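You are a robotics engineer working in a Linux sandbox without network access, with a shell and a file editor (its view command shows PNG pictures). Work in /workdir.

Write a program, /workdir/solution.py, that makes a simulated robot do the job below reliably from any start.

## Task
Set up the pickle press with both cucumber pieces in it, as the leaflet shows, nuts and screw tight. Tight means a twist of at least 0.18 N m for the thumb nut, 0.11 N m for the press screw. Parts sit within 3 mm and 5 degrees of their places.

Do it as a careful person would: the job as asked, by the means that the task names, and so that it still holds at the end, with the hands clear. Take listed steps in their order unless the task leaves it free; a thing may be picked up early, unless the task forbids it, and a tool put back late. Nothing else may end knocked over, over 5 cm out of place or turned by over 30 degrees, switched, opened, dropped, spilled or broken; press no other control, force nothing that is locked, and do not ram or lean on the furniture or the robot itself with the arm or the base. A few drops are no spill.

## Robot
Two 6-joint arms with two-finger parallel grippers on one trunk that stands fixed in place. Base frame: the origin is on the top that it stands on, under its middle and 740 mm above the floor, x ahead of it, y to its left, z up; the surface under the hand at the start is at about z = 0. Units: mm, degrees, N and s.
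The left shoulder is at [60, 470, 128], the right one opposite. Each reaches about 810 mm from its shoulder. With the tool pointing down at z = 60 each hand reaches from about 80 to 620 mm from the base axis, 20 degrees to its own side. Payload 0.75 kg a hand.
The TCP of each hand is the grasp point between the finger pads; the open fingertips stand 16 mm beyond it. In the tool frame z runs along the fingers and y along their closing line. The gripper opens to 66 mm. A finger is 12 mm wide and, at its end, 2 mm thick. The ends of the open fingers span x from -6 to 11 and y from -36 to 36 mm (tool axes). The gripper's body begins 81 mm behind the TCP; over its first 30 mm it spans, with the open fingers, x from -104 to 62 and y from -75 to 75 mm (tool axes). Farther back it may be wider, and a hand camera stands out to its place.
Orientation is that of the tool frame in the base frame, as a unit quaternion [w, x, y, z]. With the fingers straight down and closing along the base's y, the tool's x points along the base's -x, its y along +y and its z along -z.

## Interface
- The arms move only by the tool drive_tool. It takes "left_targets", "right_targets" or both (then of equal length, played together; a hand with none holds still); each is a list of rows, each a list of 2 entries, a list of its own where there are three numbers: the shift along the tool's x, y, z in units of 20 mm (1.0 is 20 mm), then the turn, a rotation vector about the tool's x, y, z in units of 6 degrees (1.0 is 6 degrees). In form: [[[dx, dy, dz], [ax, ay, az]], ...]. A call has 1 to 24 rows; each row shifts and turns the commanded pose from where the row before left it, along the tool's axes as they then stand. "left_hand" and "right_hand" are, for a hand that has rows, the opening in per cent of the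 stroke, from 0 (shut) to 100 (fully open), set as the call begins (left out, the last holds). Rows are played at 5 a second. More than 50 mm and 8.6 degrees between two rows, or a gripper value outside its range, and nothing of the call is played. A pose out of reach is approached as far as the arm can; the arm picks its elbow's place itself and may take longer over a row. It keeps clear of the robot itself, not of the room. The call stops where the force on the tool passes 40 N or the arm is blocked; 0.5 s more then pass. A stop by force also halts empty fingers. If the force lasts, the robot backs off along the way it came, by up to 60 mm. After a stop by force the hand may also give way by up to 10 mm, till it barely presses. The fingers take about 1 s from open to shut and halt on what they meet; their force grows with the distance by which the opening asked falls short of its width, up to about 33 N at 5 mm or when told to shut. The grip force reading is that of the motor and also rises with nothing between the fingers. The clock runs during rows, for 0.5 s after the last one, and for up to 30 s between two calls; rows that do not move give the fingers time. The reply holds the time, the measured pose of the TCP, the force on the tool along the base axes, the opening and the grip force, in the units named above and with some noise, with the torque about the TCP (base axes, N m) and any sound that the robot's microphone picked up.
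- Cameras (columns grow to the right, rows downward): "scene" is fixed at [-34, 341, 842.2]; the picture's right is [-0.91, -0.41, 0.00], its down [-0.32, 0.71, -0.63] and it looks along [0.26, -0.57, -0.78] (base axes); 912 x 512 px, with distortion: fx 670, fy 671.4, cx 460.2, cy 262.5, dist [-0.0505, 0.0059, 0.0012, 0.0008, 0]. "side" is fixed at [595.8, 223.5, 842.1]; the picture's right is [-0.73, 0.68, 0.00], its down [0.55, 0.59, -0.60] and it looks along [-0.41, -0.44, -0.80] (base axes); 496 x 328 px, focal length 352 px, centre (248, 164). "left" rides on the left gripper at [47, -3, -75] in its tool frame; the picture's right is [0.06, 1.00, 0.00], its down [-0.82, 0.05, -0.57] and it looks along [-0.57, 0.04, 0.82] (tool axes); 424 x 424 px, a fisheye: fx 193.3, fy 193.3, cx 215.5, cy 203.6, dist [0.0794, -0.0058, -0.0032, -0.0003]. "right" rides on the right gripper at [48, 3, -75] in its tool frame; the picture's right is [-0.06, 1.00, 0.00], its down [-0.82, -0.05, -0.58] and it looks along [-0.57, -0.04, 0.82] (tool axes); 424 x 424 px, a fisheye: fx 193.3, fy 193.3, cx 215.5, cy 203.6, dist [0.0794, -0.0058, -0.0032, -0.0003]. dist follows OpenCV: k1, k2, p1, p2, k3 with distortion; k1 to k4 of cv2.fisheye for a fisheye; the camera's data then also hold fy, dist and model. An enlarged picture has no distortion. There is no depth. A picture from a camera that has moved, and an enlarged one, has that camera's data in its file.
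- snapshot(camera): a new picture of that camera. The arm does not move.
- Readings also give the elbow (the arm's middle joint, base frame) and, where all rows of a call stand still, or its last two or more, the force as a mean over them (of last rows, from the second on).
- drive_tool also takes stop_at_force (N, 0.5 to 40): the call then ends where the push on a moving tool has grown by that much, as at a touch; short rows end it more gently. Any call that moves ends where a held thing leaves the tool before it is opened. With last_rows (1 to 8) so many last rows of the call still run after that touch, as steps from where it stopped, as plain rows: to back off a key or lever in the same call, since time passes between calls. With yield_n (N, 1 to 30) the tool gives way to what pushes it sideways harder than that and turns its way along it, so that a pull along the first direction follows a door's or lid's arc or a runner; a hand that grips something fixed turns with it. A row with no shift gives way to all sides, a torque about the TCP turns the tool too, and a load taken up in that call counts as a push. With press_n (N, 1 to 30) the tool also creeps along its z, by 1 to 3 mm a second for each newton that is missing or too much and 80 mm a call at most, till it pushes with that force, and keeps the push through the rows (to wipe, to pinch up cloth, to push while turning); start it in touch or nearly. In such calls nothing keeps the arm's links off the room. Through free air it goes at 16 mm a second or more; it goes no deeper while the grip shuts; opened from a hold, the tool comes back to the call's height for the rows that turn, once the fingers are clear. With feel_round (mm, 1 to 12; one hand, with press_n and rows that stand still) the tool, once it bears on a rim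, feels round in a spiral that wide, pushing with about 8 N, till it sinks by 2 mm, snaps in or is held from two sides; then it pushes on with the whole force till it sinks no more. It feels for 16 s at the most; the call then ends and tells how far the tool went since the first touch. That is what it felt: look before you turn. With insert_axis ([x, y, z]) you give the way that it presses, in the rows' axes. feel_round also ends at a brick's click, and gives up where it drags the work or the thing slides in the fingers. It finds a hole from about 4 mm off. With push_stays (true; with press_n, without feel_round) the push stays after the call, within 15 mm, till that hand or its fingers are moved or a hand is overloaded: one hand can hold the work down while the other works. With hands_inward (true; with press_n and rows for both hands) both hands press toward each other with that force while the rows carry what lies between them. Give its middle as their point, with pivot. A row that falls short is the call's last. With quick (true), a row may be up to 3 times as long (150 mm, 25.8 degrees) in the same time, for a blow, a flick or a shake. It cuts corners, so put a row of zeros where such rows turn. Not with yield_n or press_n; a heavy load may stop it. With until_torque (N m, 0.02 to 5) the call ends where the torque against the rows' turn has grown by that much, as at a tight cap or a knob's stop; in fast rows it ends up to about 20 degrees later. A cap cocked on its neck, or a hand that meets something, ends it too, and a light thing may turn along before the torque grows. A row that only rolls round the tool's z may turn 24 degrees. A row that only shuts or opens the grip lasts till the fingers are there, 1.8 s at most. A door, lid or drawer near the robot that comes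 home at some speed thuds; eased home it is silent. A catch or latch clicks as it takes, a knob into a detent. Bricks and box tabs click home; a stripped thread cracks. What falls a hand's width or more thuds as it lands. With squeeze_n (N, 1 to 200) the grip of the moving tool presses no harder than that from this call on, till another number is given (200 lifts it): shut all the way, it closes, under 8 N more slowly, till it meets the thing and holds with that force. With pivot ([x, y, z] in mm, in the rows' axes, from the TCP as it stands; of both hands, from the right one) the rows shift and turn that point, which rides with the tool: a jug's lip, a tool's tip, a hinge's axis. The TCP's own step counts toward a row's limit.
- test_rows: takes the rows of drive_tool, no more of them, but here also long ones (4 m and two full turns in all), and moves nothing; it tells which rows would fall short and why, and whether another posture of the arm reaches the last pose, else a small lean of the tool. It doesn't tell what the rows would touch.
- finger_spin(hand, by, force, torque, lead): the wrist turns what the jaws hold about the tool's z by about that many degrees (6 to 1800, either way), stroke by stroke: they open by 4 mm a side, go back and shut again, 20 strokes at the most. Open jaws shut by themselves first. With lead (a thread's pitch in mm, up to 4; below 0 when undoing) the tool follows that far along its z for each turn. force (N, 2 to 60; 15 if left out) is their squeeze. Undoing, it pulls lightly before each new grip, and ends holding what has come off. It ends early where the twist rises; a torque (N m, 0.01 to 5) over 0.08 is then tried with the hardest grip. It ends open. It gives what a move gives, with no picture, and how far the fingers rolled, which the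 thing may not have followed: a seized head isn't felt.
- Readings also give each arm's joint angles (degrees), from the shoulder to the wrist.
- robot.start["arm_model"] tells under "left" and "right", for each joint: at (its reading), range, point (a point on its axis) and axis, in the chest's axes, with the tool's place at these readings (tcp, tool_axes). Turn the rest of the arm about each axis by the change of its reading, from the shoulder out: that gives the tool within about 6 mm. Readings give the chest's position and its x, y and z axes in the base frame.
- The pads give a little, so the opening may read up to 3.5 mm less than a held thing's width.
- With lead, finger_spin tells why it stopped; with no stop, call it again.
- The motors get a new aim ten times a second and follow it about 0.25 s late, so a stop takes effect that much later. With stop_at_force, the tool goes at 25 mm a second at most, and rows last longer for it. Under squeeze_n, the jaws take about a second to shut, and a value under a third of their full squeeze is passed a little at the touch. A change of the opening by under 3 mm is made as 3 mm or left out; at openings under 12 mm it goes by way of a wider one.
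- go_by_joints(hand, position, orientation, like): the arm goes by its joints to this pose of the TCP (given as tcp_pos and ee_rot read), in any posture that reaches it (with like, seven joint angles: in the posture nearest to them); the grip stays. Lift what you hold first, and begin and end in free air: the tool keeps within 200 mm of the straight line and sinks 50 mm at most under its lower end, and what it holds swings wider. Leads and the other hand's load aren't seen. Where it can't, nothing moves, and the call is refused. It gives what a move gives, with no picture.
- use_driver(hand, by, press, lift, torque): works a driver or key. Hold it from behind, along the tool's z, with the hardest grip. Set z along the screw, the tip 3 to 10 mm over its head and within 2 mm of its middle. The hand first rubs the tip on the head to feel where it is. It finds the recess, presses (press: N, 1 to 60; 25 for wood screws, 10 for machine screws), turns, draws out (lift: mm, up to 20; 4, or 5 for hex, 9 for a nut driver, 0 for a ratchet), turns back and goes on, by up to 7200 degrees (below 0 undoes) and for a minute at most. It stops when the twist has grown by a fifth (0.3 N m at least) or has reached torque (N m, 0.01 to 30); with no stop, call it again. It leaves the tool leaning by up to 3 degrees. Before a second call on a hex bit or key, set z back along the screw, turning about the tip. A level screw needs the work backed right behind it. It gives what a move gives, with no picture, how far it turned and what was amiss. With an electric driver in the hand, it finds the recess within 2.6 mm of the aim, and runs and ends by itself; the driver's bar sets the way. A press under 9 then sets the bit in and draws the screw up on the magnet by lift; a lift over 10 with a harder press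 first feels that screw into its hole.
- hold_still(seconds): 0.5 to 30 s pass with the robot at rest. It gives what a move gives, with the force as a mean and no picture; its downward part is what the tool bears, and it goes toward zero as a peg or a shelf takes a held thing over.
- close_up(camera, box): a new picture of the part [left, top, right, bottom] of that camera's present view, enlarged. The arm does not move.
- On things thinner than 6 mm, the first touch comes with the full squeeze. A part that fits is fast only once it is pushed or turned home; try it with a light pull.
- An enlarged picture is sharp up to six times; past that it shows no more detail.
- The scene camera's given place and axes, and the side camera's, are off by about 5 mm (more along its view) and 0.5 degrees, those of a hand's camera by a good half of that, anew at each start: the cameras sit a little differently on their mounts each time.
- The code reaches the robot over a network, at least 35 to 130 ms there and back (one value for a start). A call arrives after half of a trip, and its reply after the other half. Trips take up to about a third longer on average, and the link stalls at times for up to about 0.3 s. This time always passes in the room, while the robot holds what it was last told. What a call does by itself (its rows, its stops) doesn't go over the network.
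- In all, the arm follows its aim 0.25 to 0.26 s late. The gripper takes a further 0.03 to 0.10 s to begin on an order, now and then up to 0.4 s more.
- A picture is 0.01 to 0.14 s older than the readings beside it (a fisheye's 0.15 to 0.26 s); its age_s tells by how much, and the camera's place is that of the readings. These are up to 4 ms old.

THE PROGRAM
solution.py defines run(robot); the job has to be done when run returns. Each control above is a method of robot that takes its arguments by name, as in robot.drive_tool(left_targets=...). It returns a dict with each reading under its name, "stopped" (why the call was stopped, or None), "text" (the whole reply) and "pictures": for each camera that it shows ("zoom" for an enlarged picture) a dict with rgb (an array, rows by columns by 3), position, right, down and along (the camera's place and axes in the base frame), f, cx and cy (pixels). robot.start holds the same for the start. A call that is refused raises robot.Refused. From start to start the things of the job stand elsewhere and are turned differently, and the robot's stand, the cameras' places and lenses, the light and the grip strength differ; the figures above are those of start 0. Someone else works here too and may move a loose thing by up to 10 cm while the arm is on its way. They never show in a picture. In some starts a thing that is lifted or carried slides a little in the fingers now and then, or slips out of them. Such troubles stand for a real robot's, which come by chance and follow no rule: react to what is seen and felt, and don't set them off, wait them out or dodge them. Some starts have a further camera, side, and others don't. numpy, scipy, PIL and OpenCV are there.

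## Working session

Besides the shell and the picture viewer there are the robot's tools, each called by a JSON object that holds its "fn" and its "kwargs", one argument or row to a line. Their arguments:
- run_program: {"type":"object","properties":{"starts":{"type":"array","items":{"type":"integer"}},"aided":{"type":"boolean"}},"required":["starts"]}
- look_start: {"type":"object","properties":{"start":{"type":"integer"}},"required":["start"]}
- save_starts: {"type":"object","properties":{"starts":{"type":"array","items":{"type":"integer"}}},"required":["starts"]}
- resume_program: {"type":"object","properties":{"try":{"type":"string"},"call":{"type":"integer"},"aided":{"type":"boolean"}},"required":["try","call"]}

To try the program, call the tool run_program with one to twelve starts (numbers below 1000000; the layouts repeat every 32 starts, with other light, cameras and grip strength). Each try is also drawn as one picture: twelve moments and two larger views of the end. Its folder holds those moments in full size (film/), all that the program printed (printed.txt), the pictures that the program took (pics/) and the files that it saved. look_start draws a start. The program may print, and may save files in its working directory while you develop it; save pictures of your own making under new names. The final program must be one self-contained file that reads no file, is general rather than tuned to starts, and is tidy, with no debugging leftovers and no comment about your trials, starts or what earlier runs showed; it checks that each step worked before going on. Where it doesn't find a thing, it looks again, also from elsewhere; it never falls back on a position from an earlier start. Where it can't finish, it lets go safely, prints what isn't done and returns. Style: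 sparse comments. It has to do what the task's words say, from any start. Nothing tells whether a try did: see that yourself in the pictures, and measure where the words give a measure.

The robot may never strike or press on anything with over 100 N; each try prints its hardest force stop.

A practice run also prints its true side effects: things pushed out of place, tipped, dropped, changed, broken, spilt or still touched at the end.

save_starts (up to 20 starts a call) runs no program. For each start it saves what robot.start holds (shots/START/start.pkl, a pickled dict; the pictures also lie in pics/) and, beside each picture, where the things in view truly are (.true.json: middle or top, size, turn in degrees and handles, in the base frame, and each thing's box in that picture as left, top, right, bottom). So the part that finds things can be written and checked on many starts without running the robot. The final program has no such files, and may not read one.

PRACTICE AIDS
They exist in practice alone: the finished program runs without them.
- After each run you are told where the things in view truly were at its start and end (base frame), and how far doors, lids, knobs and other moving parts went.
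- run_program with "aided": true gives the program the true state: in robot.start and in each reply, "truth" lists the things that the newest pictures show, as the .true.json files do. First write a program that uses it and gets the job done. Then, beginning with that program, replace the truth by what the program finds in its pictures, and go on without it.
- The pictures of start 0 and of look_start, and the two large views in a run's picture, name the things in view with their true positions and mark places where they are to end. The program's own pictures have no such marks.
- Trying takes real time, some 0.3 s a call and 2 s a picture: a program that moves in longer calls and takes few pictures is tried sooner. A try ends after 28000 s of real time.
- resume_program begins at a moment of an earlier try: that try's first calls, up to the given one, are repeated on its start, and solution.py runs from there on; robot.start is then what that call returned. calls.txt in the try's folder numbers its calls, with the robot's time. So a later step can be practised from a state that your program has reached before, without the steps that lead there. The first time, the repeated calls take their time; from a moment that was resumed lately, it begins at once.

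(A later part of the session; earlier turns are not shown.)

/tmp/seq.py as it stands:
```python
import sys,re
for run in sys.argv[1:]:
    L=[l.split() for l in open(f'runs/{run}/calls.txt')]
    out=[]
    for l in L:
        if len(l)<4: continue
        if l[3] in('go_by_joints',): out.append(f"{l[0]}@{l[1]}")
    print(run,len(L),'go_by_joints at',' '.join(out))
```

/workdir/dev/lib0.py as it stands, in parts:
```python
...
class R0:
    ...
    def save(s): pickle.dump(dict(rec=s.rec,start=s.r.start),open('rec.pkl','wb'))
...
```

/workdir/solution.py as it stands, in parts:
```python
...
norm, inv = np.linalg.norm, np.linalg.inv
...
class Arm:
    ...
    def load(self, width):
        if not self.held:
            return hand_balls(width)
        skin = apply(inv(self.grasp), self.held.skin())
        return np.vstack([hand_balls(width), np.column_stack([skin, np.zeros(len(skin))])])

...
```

{"fn": "run_program", "kwargs": {
  "starts": [416022,448023,480025,512026,544027,576028,608029,640030,672024,704031,736020,768012]
}}

```text
start 416022: the program ran to its end; ended at 840 s after 539 calls; force stops 0; side effects: none; picture: runs/079_start416022/film.png
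truly, at the start (base frame, mm): enamel dish middle [416.0, 164.0, 25.0], turned 85.0 degrees; cucumber piece middle [144.0, 121.0, 15.0], turned -66.0 degrees; cucumber piece middle [243.0, -49.0, 15.0], turned -50.0 degrees; drop lid middle [282.0, -460.0, 15.0], turned 91.0 degrees; yoke bar middle [246.0, -317.0, 8.0], turned 180.0 degrees; thumb nut middle [447.0, -326.0, 8.0], turned -62.0 degrees; thumb nut middle [190.0, -244.0, 8.0], turned -156.0 degrees; press screw middle [403.0, -243.0, 21.0], turned 73.0 degrees; press frame middle [395.0, -70.0, 62.0], turned -90.0 degrees; bamboo board middle [275.0, 145.0, 5.0], turned -90.0 degrees; screw stand middle [300.0, -248.0, 11.0], turned -90.0 degrees; leaflet middle [592.0, -160.0, 133.0], turned -91.0 degrees; new cartridge middle [335.0, 350.0, 38.0], turned 90.0 degrees
truly, at the end (base frame, mm): enamel dish middle [395.0, -67.0, 47.0], turned 91.0 degrees; cucumber piece middle [376.0, -65.0, 41.0], turned -89.0 degrees; cucumber piece middle [419.0, -69.0, 41.0], turned -89.0 degrees; drop lid middle [396.0, -67.0, 71.0], turned 91.0 degrees; yoke bar middle [397.0, -67.0, 100.0], turned -89.0 degrees; thumb nut middle [398.0, -158.0, 116.0], turned -124.0 degrees; thumb nut middle [394.0, 22.0, 116.0], turned -172.0 degrees; press screw middle [397.0, -67.0, 117.0], turned 123.0 degrees; lock knob middle [355.0, 520.0, 159.0], turned -90.0 degrees; filter housing middle [355.0, 520.0, 87.0], turned 90.0 degrees; new cartridge middle [335.0, 350.0, 38.0], turned 90.0 degrees; stained cartridge middle [355.0, 520.0, 70.0], turned 90.0 degrees; screw stand middle [300.0, -248.0, 11.0], turned -90.0 degrees; bamboo board middle [275.0, 145.0, 5.0], turned -90.0 degrees; leaflet middle [614.0,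 550.0, 133.0], turned -90.0 degrees; leaflet middle [592.0, -160.0, 133.0], turned -91.0 degrees
The pickle press is set up.

start 448023: the program ran to its end; ended at 809 s after 484 calls; force stops 0; side effects: none; picture: runs/079_start448023/film.png
truly, at the start (base frame, mm): enamel dish middle [471.0, 177.0, 25.0], turned -86.0 degrees; cucumber piece middle [176.0, -42.0, 15.0], turned 143.0 degrees; cucumber piece middle [406.0, 170.0, 15.0], turned -80.0 degrees; drop lid middle [479.0, -443.0, 15.0], turned 155.0 degrees; yoke bar middle [272.0, -141.0, 8.0], turned -88.0 degrees; thumb nut middle [129.0, -353.0, 8.0], turned -141.0 degrees; thumb nut middle [147.0, -116.0, 8.0], turned 163.0 degrees; press screw middle [387.0, -306.0, 21.0], turned 171.0 degrees; bamboo board middle [321.0, 137.0, 5.0], turned -82.0 degrees; press frame middle [395.0, -120.0, 62.0], turned -90.0 degrees; screw stand middle [300.0, -298.0, 11.0], turned -90.0 degrees; new cartridge middle [335.0, 300.0, 38.0], turned 90.0 degrees; leaflet middle [614.0, -120.0, 133.0], turned -90.0 degrees; lock knob middle [355.0, 470.0, 159.0], turned -90.0 degrees; sealing collar middle [355.0, 470.0, 116.0], turned -90.0 degrees; filter housing middle [355.0, 470.0, 87.0], turned 90.0 degrees
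truly, at the end (base frame, mm): enamel dish middle [381.0, -115.0, 47.0], turned -89.0 degrees; cucumber piece middle [406.0, -114.0, 41.0], turned 91.0 degrees; cucumber piece middle [357.0, -113.0, 41.0], turned -89.0 degrees; drop lid middle [381.0, -116.0, 71.0], turned -89.0 degrees; yoke bar middle [382.0, -117.0, 100.0], turned -89.0 degrees; thumb nut middle [382.0, -26.0, 116.0], turned 134.0 degrees; thumb nut middle [383.0, -206.0, 116.0], turned 109.0 degrees; press screw middle [382.0, -117.0, 117.0], turned 175.0 degrees; lock knob middle [355.0, 470.0, 159.0], turned -90.0 degrees; filter housing middle [355.0, 470.0, 87.0], turned 90.0 degrees; stained cartridge middle [355.0, 470.0, 70.0], turned 90.0 degrees; new cartridge middle [335.0, 300.0, 38.0], turned 90.0 degrees; screw stand middle [300.0, -298.0, 11.0], turned -90.0 degrees; bamboo board middle [321.0, 137.0, 5.0], turned -82.0 degrees; leaflet middle [614.0, 500.0, 133.0], turned -90.0 degrees; press frame middle [382.0, -116.0, 62.0], turned -89.0 degrees
The pickle press is set up.

start 480025: the program ran to its end; ended at 752 s after 450 calls; force stops 0; side effects: none; picture: runs/079_start480025/film.png
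truly, at the start (base frame, mm): enamel dish middle [354.0, 156.0, 25.0], turned 80.0 degrees; cucumber piece middle [108.0, 209.0, 15.0], turned -46.0 degrees; cucumber piece middle [223.0, 79.0, 21.0], turned -87.0 degrees; drop lid middle [373.0, -272.0, 15.0], turned -65.0 degrees; yoke bar middle [140.0, -90.0, 8.0], turned 55.0 degrees; thumb nut middle [100.0, -242.0, 8.0], turned 67.0 degrees; thumb nut middle [349.0, -390.0, 8.0], turned 30.0 degrees; press screw middle [168.0, -323.0, 21.0], turned -66.0 degrees; screw stand middle [250.0, -248.0, 11.0], turned -90.0 degrees; press frame middle [345.0, -70.0, 62.0], turned -90.0 degrees; bamboo board middle [192.0, 78.0, 5.0], turned -87.0 degrees; leaflet middle [571.0, -91.0, 133.0], turned -90.0 degrees; new cartridge middle [285.0, 350.0, 38.0], turned 90.0 degrees
truly, at the end (base frame, mm): enamel dish middle [348.0, -66.0, 47.0], turned 88.0 degrees; cucumber piece middle [372.0, -58.0, 41.0], turned -92.0 degrees; cucumber piece middle [323.0, -62.0, 41.0], turned -92.0 degrees; drop lid middle [348.0, -66.0, 71.0], turned -92.0 degrees; yoke bar middle [348.0, -66.0, 100.0], turned 88.0 degrees; thumb nut middle [351.0, 24.0, 116.0], turned -35.0 degrees; thumb nut middle [345.0, -156.0, 116.0], turned 62.0 degrees; press screw middle [348.0, -66.0, 117.0], turned -167.0 degrees; lock knob middle [305.0, 520.0, 159.0], turned -90.0 degrees; filter housing middle [305.0, 520.0, 87.0], turned 90.0 degrees; new cartridge middle [285.0, 350.0, 38.0], turned 90.0 degrees; stained cartridge middle [305.0, 520.0, 70.0], turned 90.0 degrees; screw stand middle [250.0, -248.0, 11.0], turned -90.0 degrees; leaflet middle [564.0, 550.0, 133.0], turned -90.0 degrees; steel tray middle [285.0, 710.0, 14.0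], turned -90.0 degrees; press frame middle [348.0, -66.0, 62.0], turned -92.0 degrees
The pickle press is set up.

start 512026: the program ran to its end; ended at 750 s after 465 calls; force stops 0; side effects: none; picture: runs/079_start512026/film.png
truly, at the start (base frame, mm): enamel dish middle [425.0, 135.0, 25.0], turned -141.0 degrees; cucumber piece middle [196.0, 208.0, 15.0], turned 148.0 degrees; cucumber piece middle [171.0, -54.0, 21.0], turned -114.0 degrees; drop lid middle [178.0, -331.0, 15.0], turned 5.0 degrees; yoke bar middle [282.0, -125.0, 8.0], turned 94.0 degrees; thumb nut middle [171.0, -187.0, 8.0], turned 167.0 degrees; thumb nut middle [371.0, -364.0, 8.0], turned 142.0 degrees; press screw middle [389.0, -482.0, 21.0], turned 105.0 degrees; screw stand middle [300.0, -298.0, 11.0], turned -90.0 degrees; bamboo board middle [156.0, -14.0, 5.0], turned -114.0 degrees; press frame middle [395.0, -120.0, 62.0], turned -90.0 degrees; leaflet middle [614.0, -120.0, 133.0], turned -90.0 degrees; new cartridge middle [335.0, 300.0, 38.0], turned 90.0 degrees
truly, at the end (base frame, mm): enamel dish middle [384.0, -118.0, 47.0], turned 90.0 degrees; cucumber piece middle [407.0, -117.0, 41.0], turned 90.0 degrees; cucumber piece middle [360.0, -117.0, 41.0], turned -90.0 degrees; drop lid middle [383.0, -118.0, 71.0], turned 90.0 degrees; yoke bar middle [384.0, -119.0, 100.0], turned 90.0 degrees; thumb nut middle [385.0, -208.0, 116.0], turned 106.0 degrees; thumb nut middle [384.0, -28.0, 116.0], turned 154.0 degrees; press screw middle [384.0, -119.0, 117.0], turned -54.0 degrees; lock knob middle [355.0, 470.0, 159.0], turned -90.0 degrees; filter housing middle [355.0, 470.0, 87.0], turned 90.0 degrees; stained cartridge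 middle [355.0, 470.0, 70.0], turned 90.0 degrees; new cartridge middle [335.0, 300.0, 38.0], turned 90.0 degrees; screw stand middle [300.0, -298.0, 11.0], turned -90.0 degrees; leaflet middle [614.0, 500.0, 133.0], turned -90.0 degrees; press frame middle [384.0, -118.0, 62.0], turned -90.0 degrees
The pickle press is set up.

start 544027: the program ran to its end; ended at 865 s after 531 calls; force stops 0; side effects: none; picture: runs/079_start544027/film.png
truly, at the start (base frame, mm): enamel dish middle [356.0, 135.0, 25.0], turned 78.0 degrees; cucumber piece middle [193.0, 54.0, 21.0], turned 92.0 degrees; cucumber piece middle [139.0, 109.0, 15.0], turned 75.0 degrees; drop lid middle [417.0, -415.0, 15.0], turned 131.0 degrees; yoke bar middle [202.0, -126.0, 8.0], turned -87.0 degrees; thumb nut middle [105.0, -328.0, 8.0], turned 104.0 degrees; thumb nut middle [133.0, -222.0, 8.0], turned 110.0 degrees; press screw middle [120.0, -3.0, 21.0], turned -19.0 degrees; press frame middle [345.0, -120.0, 62.0], turned -90.0 degrees; bamboo board middle [225.0, 95.0, 5.0], turned -90.0 degrees; leaflet middle [560.0, -99.0, 133.0], turned -93.0 degrees; screw stand middle [250.0, -298.0, 11.0], turned -90.0 degrees; new cartridge middle [285.0, 300.0, 38.0], turned 90.0 degrees; lock knob middle [305.0, 470.0, 159.0], turned -90.0 degrees; filter housing middle [305.0, 470.0, 87.0], turned 90.0 degrees; stained cartridge middle [305.0, 470.0, 70.0], turned 90.0 degrees
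truly, at the end (base frame, mm): enamel dish middle [339.0, -117.0, 47.0], turned 91.0 degrees; cucumber piece middle [316.0, -123.0, 41.0], turned 92.0 degrees; cucumber piece middle [364.0, -117.0, 41.0], turned 91.0 degrees; drop lid middle [340.0, -116.0, 71.0], turned -89.0 degrees; yoke bar middle [341.0, -116.0, 100.0], turned -89.0 degrees; thumb nut middle [339.0, -27.0, 116.0], turned 31.0 degrees; thumb nut middle [342.0, -207.0, 116.0], turned 54.0 degrees; press screw middle [341.0, -116.0, 117.0], turned 16.0 degrees; lock knob middle [305.0, 470.0, 159.0], turned -90.0 degrees; filter housing middle [305.0, 470.0, 87.0], turned 90.0 degrees; stained cartridge middle [305.0, 470.0, 70.0], turned 90.0 degrees; new cartridge middle [285.0, 300.0, 38.0], turned 90.0 degrees; screw stand middle [250.0, -298.0, 11.0], turned -90.0 degrees; leaflet middle [564.0, 500.0, 133.0], turned -90.0 degrees; press frame middle [340.0, -117.0, 62.0], turned -89.0 degrees; steel tray middle [285.0, 660.0, 14.0], turned -90.0 degrees
The pickle press is set up.

start 576028: the program ran to its end; ended at 890 s after 514 calls; force stops 0; side effects: none; picture: runs/079_start576028/film.png
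truly, at the start (base frame, mm): enamel dish middle [371.0, 115.0, 25.0], turned -1.0 degrees; cucumber piece middle [94.0, 202.0, 15.0], turned 37.0 degrees; cucumber piece middle [321.0, 231.0, 15.0], turned 151.0 degrees; drop lid middle [39.0, -233.0, 15.0], turned -7.0 degrees; yoke bar middle [117.0, -29.0, 8.0], turned -97.0 degrees; thumb nut middle [456.0, -357.0, 8.0], turned -65.0 degrees; thumb nut middle [187.0, -110.0, 8.0], turned 108.0 degrees; press screw middle [355.0, -264.0, 21.0], turned -41.0 degrees; press frame middle [345.0, -70.0, 62.0], turned -90.0 degrees; bamboo board middle [225.0, 145.0, 5.0], turned -90.0 degrees; leaflet middle [568.0, -72.0, 133.0], turned -91.0 degrees; screw stand middle [250.0, -248.0, 11.0], turned -90.0 degrees; new cartridge middle [285.0, 350.0, 38.0], turned 90.0 degrees; lock knob middle [305.0, 520.0, 159.0], turned -90.0 degrees; sealing collar middle [305.0, 520.0, 116.0], turned -90.0 degrees; filter housing middle [305.0, 520.0, 87.0], turned 90.0 degrees
truly, at the end (base frame, mm): enamel dish middle [351.0, -60.0, 47.0], turned 89.0 degrees; cucumber piece middle [330.0, -60.0, 41.0], turned 89.0 degrees; cucumber piece middle [374.0, -51.0, 41.0], turned 90.0 degrees; drop lid middle [352.0, -60.0, 71.0], turned -91.0 degrees; yoke bar middle [352.0, -60.0, 100.0], turned -91.0 degrees; thumb nut middle [354.0, 29.0, 116.0], turned -87.0 degrees; thumb nut middle [351.0, -151.0, 116.0], turned 81.0 degrees; press screw middle [352.0, -60.0, 117.0], turned -153.0 degrees; lock knob middle [305.0, 520.0, 159.0], turned -90.0 degrees; filter housing middle [305.0, 520.0, 87.0], turned 90.0 degrees; stained cartridge middle [305.0, 520.0, 70.0], turned 90.0 degrees; new cartridge middle [285.0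, 350.0, 38.0], turned 90.0 degrees; screw stand middle [250.0, -248.0, 11.0], turned -90.0 degrees; leaflet middle [563.0, 550.0, 133.0], turned -90.0 degrees; bamboo board middle [225.0, 145.0, 5.0], turned -90.0 degrees; press frame middle [352.0, -61.0, 62.0], turned -91.0 degrees
The pickle press is set up.

start 608029: the program ran to its end; ended at 837 s after 512 calls; force stops 0; side effects: none; picture: runs/079_start608029/film.png
truly, at the start (base frame, mm): enamel dish middle [425.0, 71.0, 25.0], turned 172.0 degrees; cucumber piece middle [277.0, 60.0, 21.0], turned 87.0 degrees; cucumber piece middle [149.0, 128.0, 15.0], turned -14.0 degrees; drop lid middle [441.0, -316.0, 15.0], turned -71.0 degrees; yoke bar middle [221.0, -89.0, 8.0], turned -91.0 degrees; thumb nut middle [185.0, -306.0, 8.0], turned -162.0 degrees; thumb nut middle [245.0, -486.0, 8.0], turned -89.0 degrees; press screw middle [365.0, -452.0, 21.0], turned -79.0 degrees; bamboo board middle [276.0, 102.0, 5.0], turned -88.0 degrees; screw stand middle [300.0, -298.0, 11.0], turned -90.0 degrees; press frame middle [395.0, -120.0, 62.0], turned -90.0 degrees; new cartridge middle [335.0, 300.0, 38.0], turned 90.0 degrees; leaflet middle [614.0, -120.0, 133.0], turned -90.0 degrees; lock knob middle [355.0, 470.0, 159.0], turned -90.0 degrees; sealing collar middle [355.0, 470.0, 116.0], turned -90.0 degrees; filter housing middle [355.0, 470.0, 87.0], turned 90.0 degrees
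truly, at the end (base frame, mm): enamel dish middle [393.0, -121.0, 47.0], turned 90.0 degrees; cucumber piece middle [370.0, -120.0, 41.0], turned 90.0 degrees; cucumber piece middle [417.0, -120.0, 41.0], turned -90.0 degrees; drop lid middle [393.0, -122.0, 71.0], turned -90.0 degrees; yoke bar middle [393.0, -120.0, 100.0], turned -90.0 degrees; thumb nut middle [393.0, -211.0, 116.0], turned 127.0 degrees; thumb nut middle [392.0, -31.0, 116.0], turned 44.0 degrees; press screw middle [393.0, -120.0, 117.0], turned -163.0 degrees; filter housing middle [355.0, 470.0, 87.0], turned 90.0 degrees; new cartridge middle [335.0, 300.0, 38.0], turned 90.0 degrees; screw stand middle [300.0, -298.0, 11.0], turned -90.0 degrees; leaflet middle [614.0, 500.0, 133.0], turned -90.0 degrees; press frame middle [393.0, -121.0, 62.0], turned -90.0 degrees; bamboo board middle [276.0, 102.0, 5.0], turned -88.0 degrees
The pickle press is set up.

start 640030: the program ran to its end; ended at 829 s after 485 calls; force stops 0; side effects: none; picture: runs/079_start640030/film.png
truly, at the start (base frame, mm): enamel dish middle [423.0, 137.0, 25.0], turned -84.0 degrees; cucumber piece middle [157.0, 26.0, 15.0], turned -131.0 degrees; cucumber piece middle [120.0, 166.0, 15.0], turned -14.0 degrees; drop lid middle [516.0, -350.0, 15.0], turned -101.0 degrees; yoke bar middle [168.0, -110.0, 8.0], turned -162.0 degrees; thumb nut middle [265.0, -496.0, 8.0], turned -72.0 degrees; thumb nut middle [273.0, -392.0, 8.0], turned 52.0 degrees; press screw middle [390.0, -410.0, 21.0], turned -74.0 degrees; screw stand middle [300.0, -298.0, 11.0], turned -90.0 degrees; bamboo board middle [275.0, 95.0, 5.0], turned -90.0 degrees; press frame middle [395.0, -120.0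, 62.0], turned -90.0 degrees; new cartridge middle [335.0, 300.0, 38.0], turned 90.0 degrees; leaflet middle [595.0, -43.0, 133.0], turned -92.0 degrees; lock knob middle [355.0, 470.0, 159.0], turned -90.0 degrees; sealing collar middle [355.0, 470.0, 116.0], turned -90.0 degrees; filter housing middle [355.0, 470.0, 87.0], turned 90.0 degrees
truly, at the end (base frame, mm): enamel dish middle [393.0, -121.0, 47.0], turned -86.0 degrees; cucumber piece middle [369.0, -118.0, 41.0], turned -86.0 degrees; cucumber piece middle [417.0, -117.0, 41.0], turned -86.0 degrees; drop lid middle [393.0, -121.0, 71.0], turned -86.0 degrees; yoke bar middle [392.0, -121.0, 100.0], turned -86.0 degrees; thumb nut middle [398.0, -212.0, 116.0], turned -37.0 degrees; thumb nut middle [387.0, -32.0, 116.0], turned 88.0 degrees; press screw middle [392.0, -121.0, 117.0], turned -75.0 degrees; lock knob middle [355.0, 470.0, 159.0], turned -90.0 degrees; filter housing middle [355.0, 470.0, 87.0], turned 90.0 degrees; stained cartridge middle [355.0, 470.0, 70.0], turned 90.0 degrees; new cartridge middle [335.0, 300.0, 38.0], turned 90.0 degrees; screw stand middle [300.0, -298.0, 11.0], turned -90.0 degrees; leaflet middle [614.0, 500.0, 133.0], turned -90.0 degrees; press frame middle [393.0, -122.0, 62.0], turned -86.0 degrees; steel tray middle [335.0, 660.0, 14.0], turned -90.0 degrees
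The pickle press is set up.

start 672024: the program ran to its end; ended at 771 s after 473 calls; force stops 0; side effects: none; picture: runs/079_start672024/film.png
truly, at the start (base frame, mm): enamel dish middle [470.0, 185.0, 25.0], turned 2.0 degrees; cucumber piece middle [154.0, 39.0, 15.0], turned 114.0 degrees; cucumber piece middle [443.0, 51.0, 15.0], turned -28.0 degrees; drop lid middle [433.0, -372.0, 15.0], turned 123.0 degrees; yoke bar middle [272.0, -104.0, 8.0], turned -91.0 degrees; thumb nut middle [143.0, -237.0, 8.0], turned -111.0 degrees; thumb nut middle [218.0, -379.0, 8.0], turned -35.0 degrees; press screw middle [146.0, -113.0, 21.0], turned -1.0 degrees; screw stand middle [300.0, -298.0, 11.0], turned -90.0 degrees; bamboo board middle [275.0, 95.0, 5.0], turned -90.0 degrees; press frame middle [395.0, -120.0, 62.0], turned -90.0 degrees; leaflet middle [614.0, -120.0, 133.0], turned -90.0 degrees; new cartridge middle [335.0, 300.0, 38.0], turned 90.0 degrees; lock knob middle [355.0, 470.0, 159.0], turned -90.0 degrees; sealing collar middle [355.0, 470.0, 116.0], turned -90.0 degrees; filter housing middle [355.0, 470.0, 87.0], turned 90.0 degrees
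truly, at the end (base frame, mm): enamel dish middle [388.0, -120.0, 47.0], turned -87.0 degrees; cucumber piece middle [364.0, -122.0, 41.0], turned 93.0 degrees; cucumber piece middle [413.0, -119.0, 41.0], turned -87.0 degrees; drop lid middle [389.0, -120.0, 71.0], turned 93.0 degrees; yoke bar middle [390.0, -121.0, 100.0], turned -87.0 degrees; thumb nut middle [394.0, -211.0, 116.0], turned 128.0 degrees; thumb nut middle [384.0, -31.0, 116.0], turned -87.0 degrees; press screw middle [390.0, -121.0, 117.0], turned -72.0 degrees; lock knob middle [355.0, 470.0, 159.0], turned -90.0 degrees; filter housing middle [355.0, 470.0, 87.0], turned 90.0 degrees; stained cartridge middle [355.0, 470.0, 70.0], turned 90.0 degrees; new cartridge middle [335.0, 300.0, 38.0], turned 90.0 degrees; screw stand middle [300.0, -298.0, 11.0], turned -90.0 degrees; leaflet middle [614.0, 500.0, 133.0], turned -90.0 degrees; press frame middle [389.0, -121.0, 62.0], turned -87.0 degrees; bamboo board middle [275.0, 95.0, 5.0], turned -90.0 degrees
The pickle press is set up.

start 704031: the program ran to its end; ended at 732 s after 465 calls; force stops 0; side effects: none; picture: runs/079_start704031/film.png
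truly, at the start (base frame, mm): enamel dish middle [444.0, 149.0, 25.0], turned -85.0 degrees; cucumber piece middle [264.0, 93.0, 21.0], turned -91.0 degrees; cucumber piece middle [219.0, -137.0, 15.0], turned 112.0 degrees; drop lid middle [154.0, -318.0, 15.0], turned -79.0 degrees; yoke bar middle [97.0, -35.0, 8.0], turned -89.0 degrees; thumb nut middle [315.0, -408.0, 8.0], turned -14.0 degrees; thumb nut middle [382.0, -525.0, 8.0], turned 115.0 degrees; press screw middle [433.0, -416.0, 21.0], turned -39.0 degrees; lock knob middle [355.0, 470.0, 159.0], turned -90.0 degrees; filter housing middle [355.0, 470.0, 87.0], turned 90.0 degrees; stained cartridge middle [355.0, 470.0, 70.0], turned 90.0 degrees; leaflet middle [614.0, 500.0, 133.0], turned -90.0 degrees; new cartridge middle [335.0, 300.0, 38.0], turned 90.0 degrees; steel tray middle [335.0, 660.0, 14.0], turned -90.0 degrees; screw stand middle [300.0, -298.0, 11.0], turned -90.0 degrees; leaflet middle [583.0, -162.0, 133.0], turned -90.0 degrees
truly, at the end (base frame, mm): enamel dish middle [382.0, -120.0, 47.0], turned -90.0 degrees; cucumber piece middle [358.0, -121.0, 41.0], turned 90.0 degrees; cucumber piece middle [406.0, -121.0, 41.0], turned 90.0 degrees; drop lid middle [383.0, -121.0, 71.0], turned -90.0 degrees; yoke bar middle [382.0, -118.0, 100.0], turned -90.0 degrees; thumb nut middle [383.0, -209.0, 116.0], turned 23.0 degrees; thumb nut middle [383.0, -29.0, 116.0], turned 172.0 degrees; press screw middle [382.0, -118.0, 117.0], turned -160.0 degrees; lock knob middle [355.0, 470.0, 159.0], turned -90.0 degrees; filter housing middle [355.0, 470.0, 87.0], turned 90.0 degrees; stained cartridge middle [355.0, 470.0, 70.0], turned 90.0 degrees; new cartridge middle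 [335.0, 300.0, 38.0], turned 90.0 degrees; screw stand middle [300.0, -298.0, 11.0], turned -90.0 degrees; leaflet middle [614.0, 500.0, 133.0], turned -90.0 degrees; press frame middle [383.0, -119.0, 62.0], turned -90.0 degrees; bamboo board middle [295.0, 92.0, 5.0], turned -91.0 degrees
The pickle press is set up.

start 736020: the program ran to its end; ended at 986 s after 612 calls; force stops 0; side effects: none; picture: runs/079_start736020/film.png
truly, at the start (base frame, mm): enamel dish middle [437.0, 248.0, 25.0], turned -13.0 degrees; cucumber piece middle [187.0, 299.0, 15.0], turned 11.0 degrees; cucumber piece middle [119.0, 61.0, 15.0], turned -92.0 degrees; drop lid middle [422.0, -342.0, 15.0], turned -3.0 degrees; yoke bar middle [277.0, -32.0, 8.0], turned -82.0 degrees; thumb nut middle [198.0, -341.0, 8.0], turned -154.0 degrees; thumb nut middle [151.0, -250.0, 8.0], turned 76.0 degrees; press screw middle [148.0, -46.0, 21.0], turned 166.0 degrees; bamboo board middle [252.0, 169.0, 5.0], turned -52.0 degrees; new cartridge middle [335.0, 350.0, 38.0], turned 90.0 degrees; press frame middle [395.0, -70.0, 62.0], turned -90.0 degrees; screw stand middle [300.0, -248.0, 11.0], turned -90.0 degrees; leaflet middle [602.0, -59.0, 133.0], turned -89.0 degrees; lock knob middle [355.0, 520.0, 159.0], turned -90.0 degrees; sealing collar middle [355.0, 520.0, 116.0], turned -90.0 degrees; filter housing middle [355.0, 520.0, 87.0], turned 90.0 degrees
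truly, at the end (base frame, mm): enamel dish middle [398.0, -62.0, 47.0], turned -91.0 degrees; cucumber piece middle [422.0, -60.0, 41.0], turned -91.0 degrees; cucumber piece middle [375.0, -60.0, 41.0], turned -92.0 degrees; drop lid middle [398.0, -63.0, 71.0], turned 89.0 degrees; yoke bar middle [398.0, -62.0, 100.0], turned -90.0 degrees; thumb nut middle [397.0, -152.0, 116.0], turned -88.0 degrees; thumb nut middle [399.0, 28.0, 116.0], turned 53.0 degrees; press screw middle [398.0, -62.0, 117.0], turned 138.0 degrees; lock knob middle [355.0, 520.0, 159.0], turned -90.0 degrees; sealing collar middle [355.0, 520.0, 116.0], turned -90.0 degrees; filter housing middle [355.0, 520.0, 87.0], turned 90.0 degrees; new cartridge middle [335.0, 350.0, 38.0], turned 90.0 degrees; stained cartridge middle [355.0, 520.0, 70.0], turned 90.0 degrees; screw stand middle [300.0, -248.0, 11.0], turned -90.0 degrees; bamboo board middle [252.0, 169.0, 5.0], turned -52.0 degrees; leaflet middle [613.0, 550.0, 133.0], turned -90.0 degrees
The pickle press is set up.

start 768012: the program ran to its end; ended at 952 s after 584 calls; force stops 0; side effects: none; picture: runs/079_start768012/film.png
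truly, at the start (base frame, mm): enamel dish middle [480.0, 190.0, 25.0], turned 110.0 degrees; cucumber piece middle [333.0, 109.0, 21.0], turned -83.0 degrees; cucumber piece middle [149.0, 36.0, 15.0], turned 49.0 degrees; drop lid middle [423.0, -467.0, 15.0], turned 154.0 degrees; yoke bar middle [270.0, -140.0, 8.0], turned -101.0 degrees; thumb nut middle [190.0, -467.0, 8.0], turned 66.0 degrees; thumb nut middle [187.0, -326.0, 8.0], turned -158.0 degrees; press screw middle [158.0, -88.0, 21.0], turned 14.0 degrees; bamboo board middle [331.0, 64.0, 5.0], turned -95.0 degrees; screw stand middle [300.0, -298.0, 11.0], turned -90.0 degrees; press frame middle [395.0, -120.0, 62.0], turned -90.0 degrees; leaflet middle [594.0, -141.0, 133.0], turned -92.0 degrees; new cartridge middle [335.0, 300.0, 38.0], turned 90.0 degrees; lock knob middle [355.0, 470.0, 159.0], turned -90.0 degrees; sealing collar middle [355.0, 470.0, 116.0], turned -90.0 degrees; filter housing middle [355.0, 470.0, 87.0], turned 90.0 degrees
truly, at the end (base frame, mm): enamel dish middle [388.0, -122.0, 47.0], turned 92.0 degrees; cucumber piece middle [366.0, -120.0, 41.0], turned -88.0 degrees; cucumber piece middle [411.0, -120.0, 41.0], turned 91.0 degrees; drop lid middle [388.0, -122.0, 71.0], turned -88.0 degrees; yoke bar middle [390.0, -121.0, 100.0], turned -88.0 degrees; thumb nut middle [392.0, -211.0, 116.0], turned -10.0 degrees; thumb nut middle [386.0, -31.0, 116.0], turned -35.0 degrees; press screw middle [390.0, -121.0, 117.0], turned -162.0 degrees; lock knob middle [355.0, 470.0, 159.0], turned -90.0 degrees; filter housing middle [355.0, 470.0, 87.0], turned 90.0 degrees; stained cartridge middle [355.0, 470.0, 70.0], turned 90.0 degrees; new cartridge middle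 [335.0, 300.0, 38.0], turned 90.0 degrees; screw stand middle [300.0, -298.0, 11.0], turned -90.0 degrees; leaflet middle [614.0, 500.0, 133.0], turned -90.0 degrees; steel tray middle [335.0, 660.0, 14.0], turned -90.0 degrees; press frame middle [389.0, -121.0, 62.0], turned -88.0 degrees
The pickle press is set up.
```

```bash
cd /workdir && cmp solution.py /tmp/solution_final_077.py && python3 /tmp/seq.py $(ls runs | grep -E '^07[89]_') && cat > /tmp/mont4.py <<'E'
import sys,glob,os,json,numpy as np
from PIL import Image, ImageDraw
# one band per run: wide pictures after the survey, without the repeated stroke pictures
S=113; cols=15; bands=[]
for run in sys.argv[1:]:
    fs=[f for f in sorted(glob.glob(f'runs/{run}/pics/*.png')) if '000_' not in f]
    first=next(i for i,f in enumerate(fs) if 'zoom' in f)
    keep=[];last=None
    for f in fs[first-1:]:
        if 'zoom' in f: continue
        p=np.array(json.load(open(f[:-4]+'.json'))['position'])
        if last is None or np.linalg.norm(p-last)>32: keep.append(f); last=p
    bands.append((run,keep))
H=sum((len(k)+cols-1)//cols*S+4 for _,k in bands)
im=Image.new('RGB',(cols*S,H),(255,0,255)); d=ImageDraw.Draw(im); y=0
for run,keep in bands:
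    for i,f in enumerate(keep):
        a=Image.open(f).convert('RGB').crop((30,0,394,364)).resize((S,S),Image.LANCZOS); im.paste(a,(i%cols*S,y+i//cols*S))
        d.text((i%cols*S+2,y+i//cols*S+S-11),(run[9:]+' ' if i==0 else '')+os.path.basename(f)[:5],fill=(255,255,0))
    y+=(len(keep)+cols-1)//cols*S+4; print(run,len(keep))
im.save('/tmp/a.png')
E
python3 /tmp/mont4.py 079_start416022 079_start448023 079_start480025 079_start512026
```

```text
078_start128006 489 go_by_joints at 1@0.8 3@4.2 266@476.7 357@633.1 466@821.8
078_start160008 463 go_by_joints at 1@0.8 3@3.8 272@503.0 365@659.3 438@784.5
078_start192010 485 go_by_joints at 1@0.8 3@3.7 241@426.5 337@578.1 397@680.7 464@794.7
078_start224012 523 go_by_joints at 1@0.8 3@3.4 104@221.1 150@295.3 220@398.7 232@414.5 306@549.1 422@746.1 500@883.5
078_start256014 479 go_by_joints at 1@0.8 3@4.6 265@466.5 359@617.3 460@765.2
078_start288016 441 go_by_joints at 1@0.8 3@3.6 247@437.8 336@585.8 421@731.5
078_start32001 460 go_by_joints at 1@0.8 3@3.9 243@435.8 348@610.7 435@756.6
078_start320018 455 go_by_joints at 1@0.8 3@3.5 241@409.8 356@583.5 437@718.3
078_start352020 560 go_by_joints at 1@0.8 3@4.4 275@489.8 404@681.1 443@750.2 541@907.6
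078_start384021 518 go_by_joints at 1@0.8 3@4.1 263@460.7 385@653.3 490@807.1
078_start64002 428 go_by_joints at 1@0.8 3@4.1 247@455.8 330@596.9 407@721.5
078_start96004 503 go_by_joints at 1@0.8 3@3.6 267@464.5 382@645.3 482@803.9
079_start416022 539 go_by_joints at 1@0.8 3@3.3 141@248.0 282@462.2 405@643.2 519@818.4
079_start448023 484 go_by_joints at 1@0.8 3@3.9 249@448.1 355@615.2 467@789.8
079_start480025 450 go_by_joints at 1@0.8 3@3.9 243@421.5 334@570.4 431@731.0
079_start512026 465 go_by_joints at 1@0.8 3@3.8 250@425.7 352@583.4 447@730.9
079_start544027 531 go_by_joints at 1@0.8 3@4.1 81@168.6 284@496.8 410@678.5 511@844.8
079_start576028 514 go_by_joints at 1@0.8 3@5.0 257@470.3 356@630.5 494@867.0
079_start608029 512 go_by_joints at 1@0.8 3@3.6 262@446.4 276@468.5 391@652.4 490@815.3
079_start640030 485 go_by_joints at 1@0.8 3@3.4 303@535.0 388@681.2 462@803.6
079_start672024 473 go_by_joints at 1@0.8 3@3.7 273@469.8 366@619.3 454@750.8
079_start704031 465 go_by_joints at 1@0.8 3@3.1 251@420.2 350@573.0 445@709.9
079_start736020 612 go_by_joints at 1@0.8 3@4.0 188@332.6 293@521.9 419@708.2 506@851.8 587@960.3
079_start768012 584 go_by_joints at 1@0.8 3@3.9 207@370.1 296@521.4 396@676.4 480@815.4 563@930.0
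079_start416022 40
079_start448023 43
079_start480025 40
079_start512026 43
```

View /tmp/a.png

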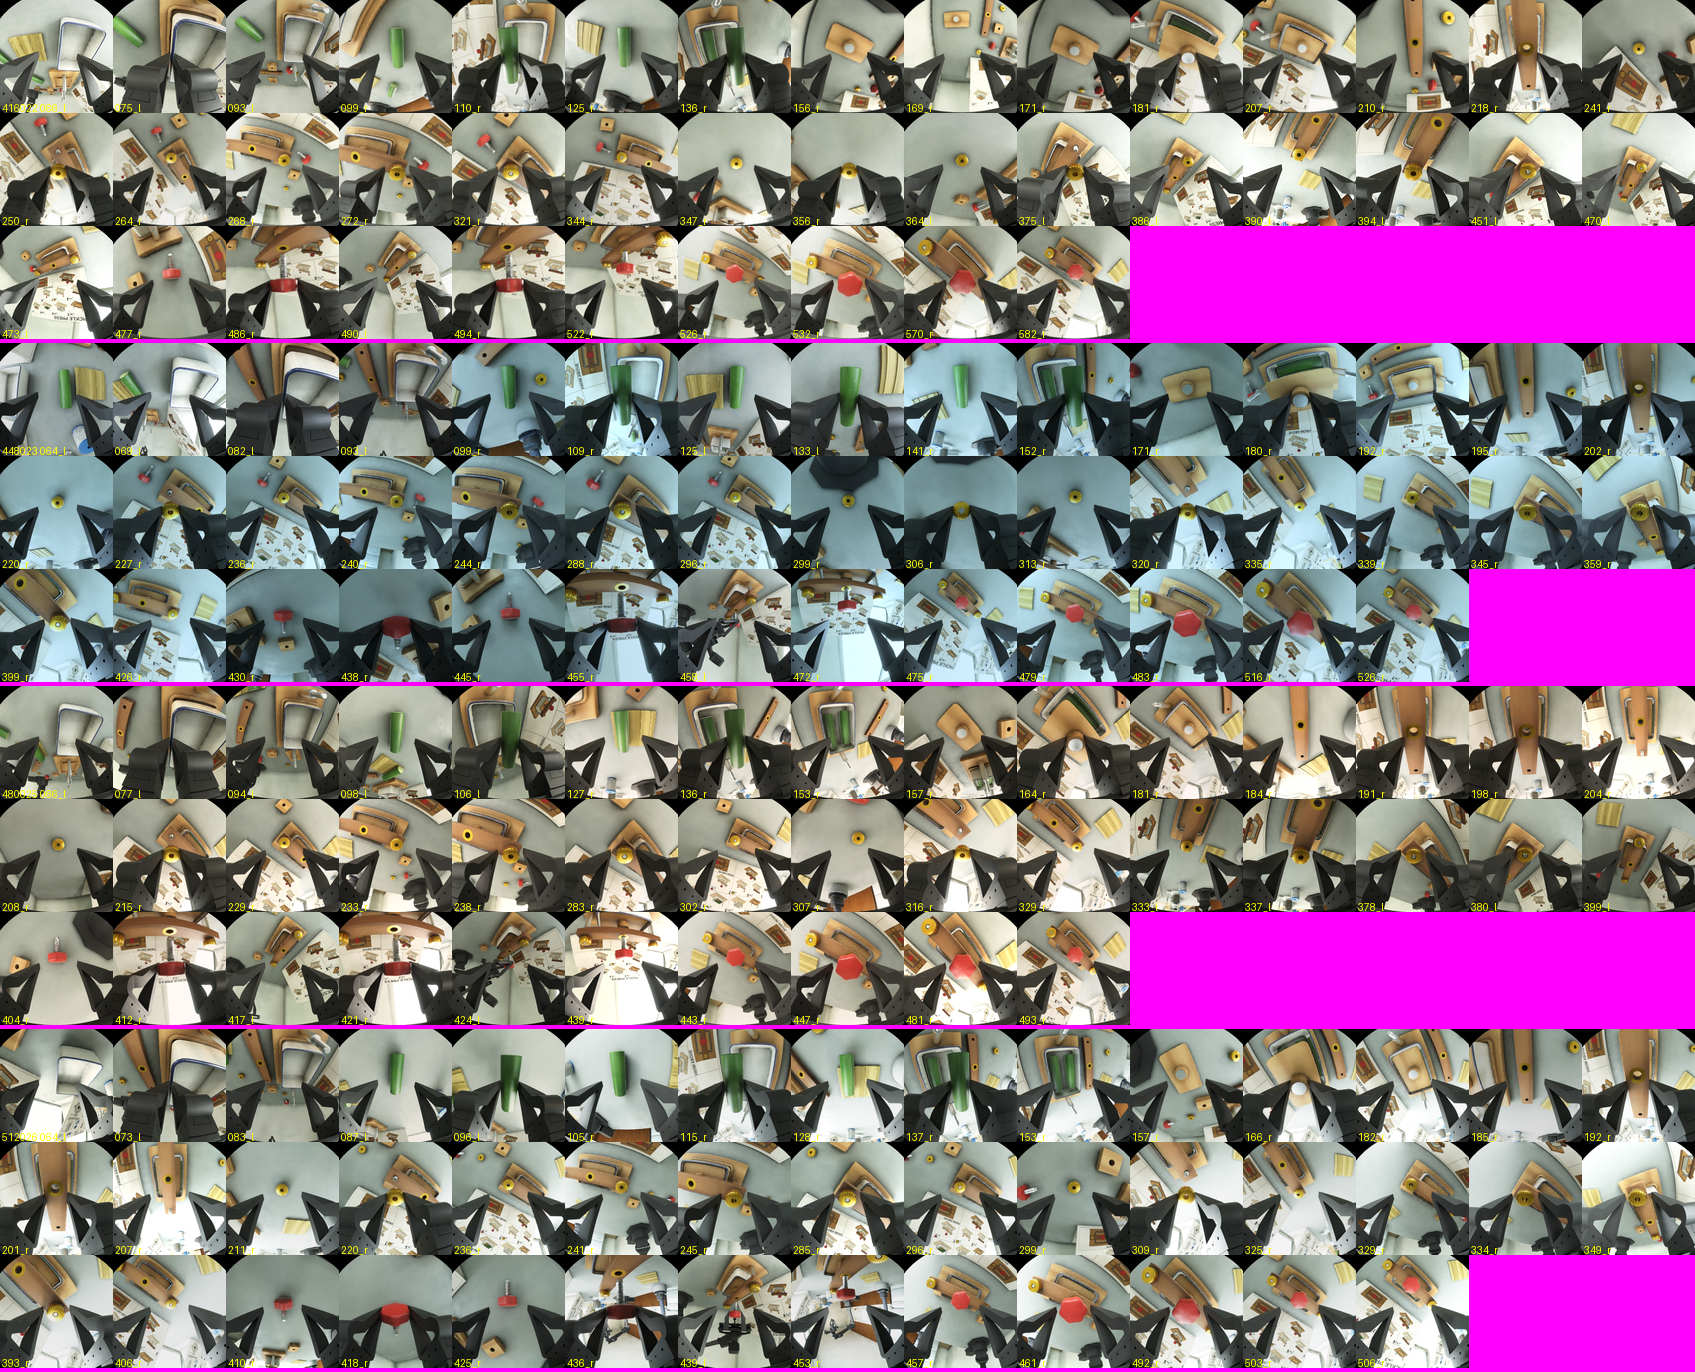

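```bash
cd /workdir && python3 /tmp/mont4.py 079_start544027 079_start576028 079_start608029 079_start640030 && cp /tmp/a.png /tmp/b.png && python3 /tmp/mont4.py 079_start672024 079_start704031 079_start736020 079_start768012
```

```text
079_start544027 48
079_start576028 47
079_start608029 43
079_start640030 41
079_start672024 38
079_start704031 36
079_start736020 58
079_start768012 49
```

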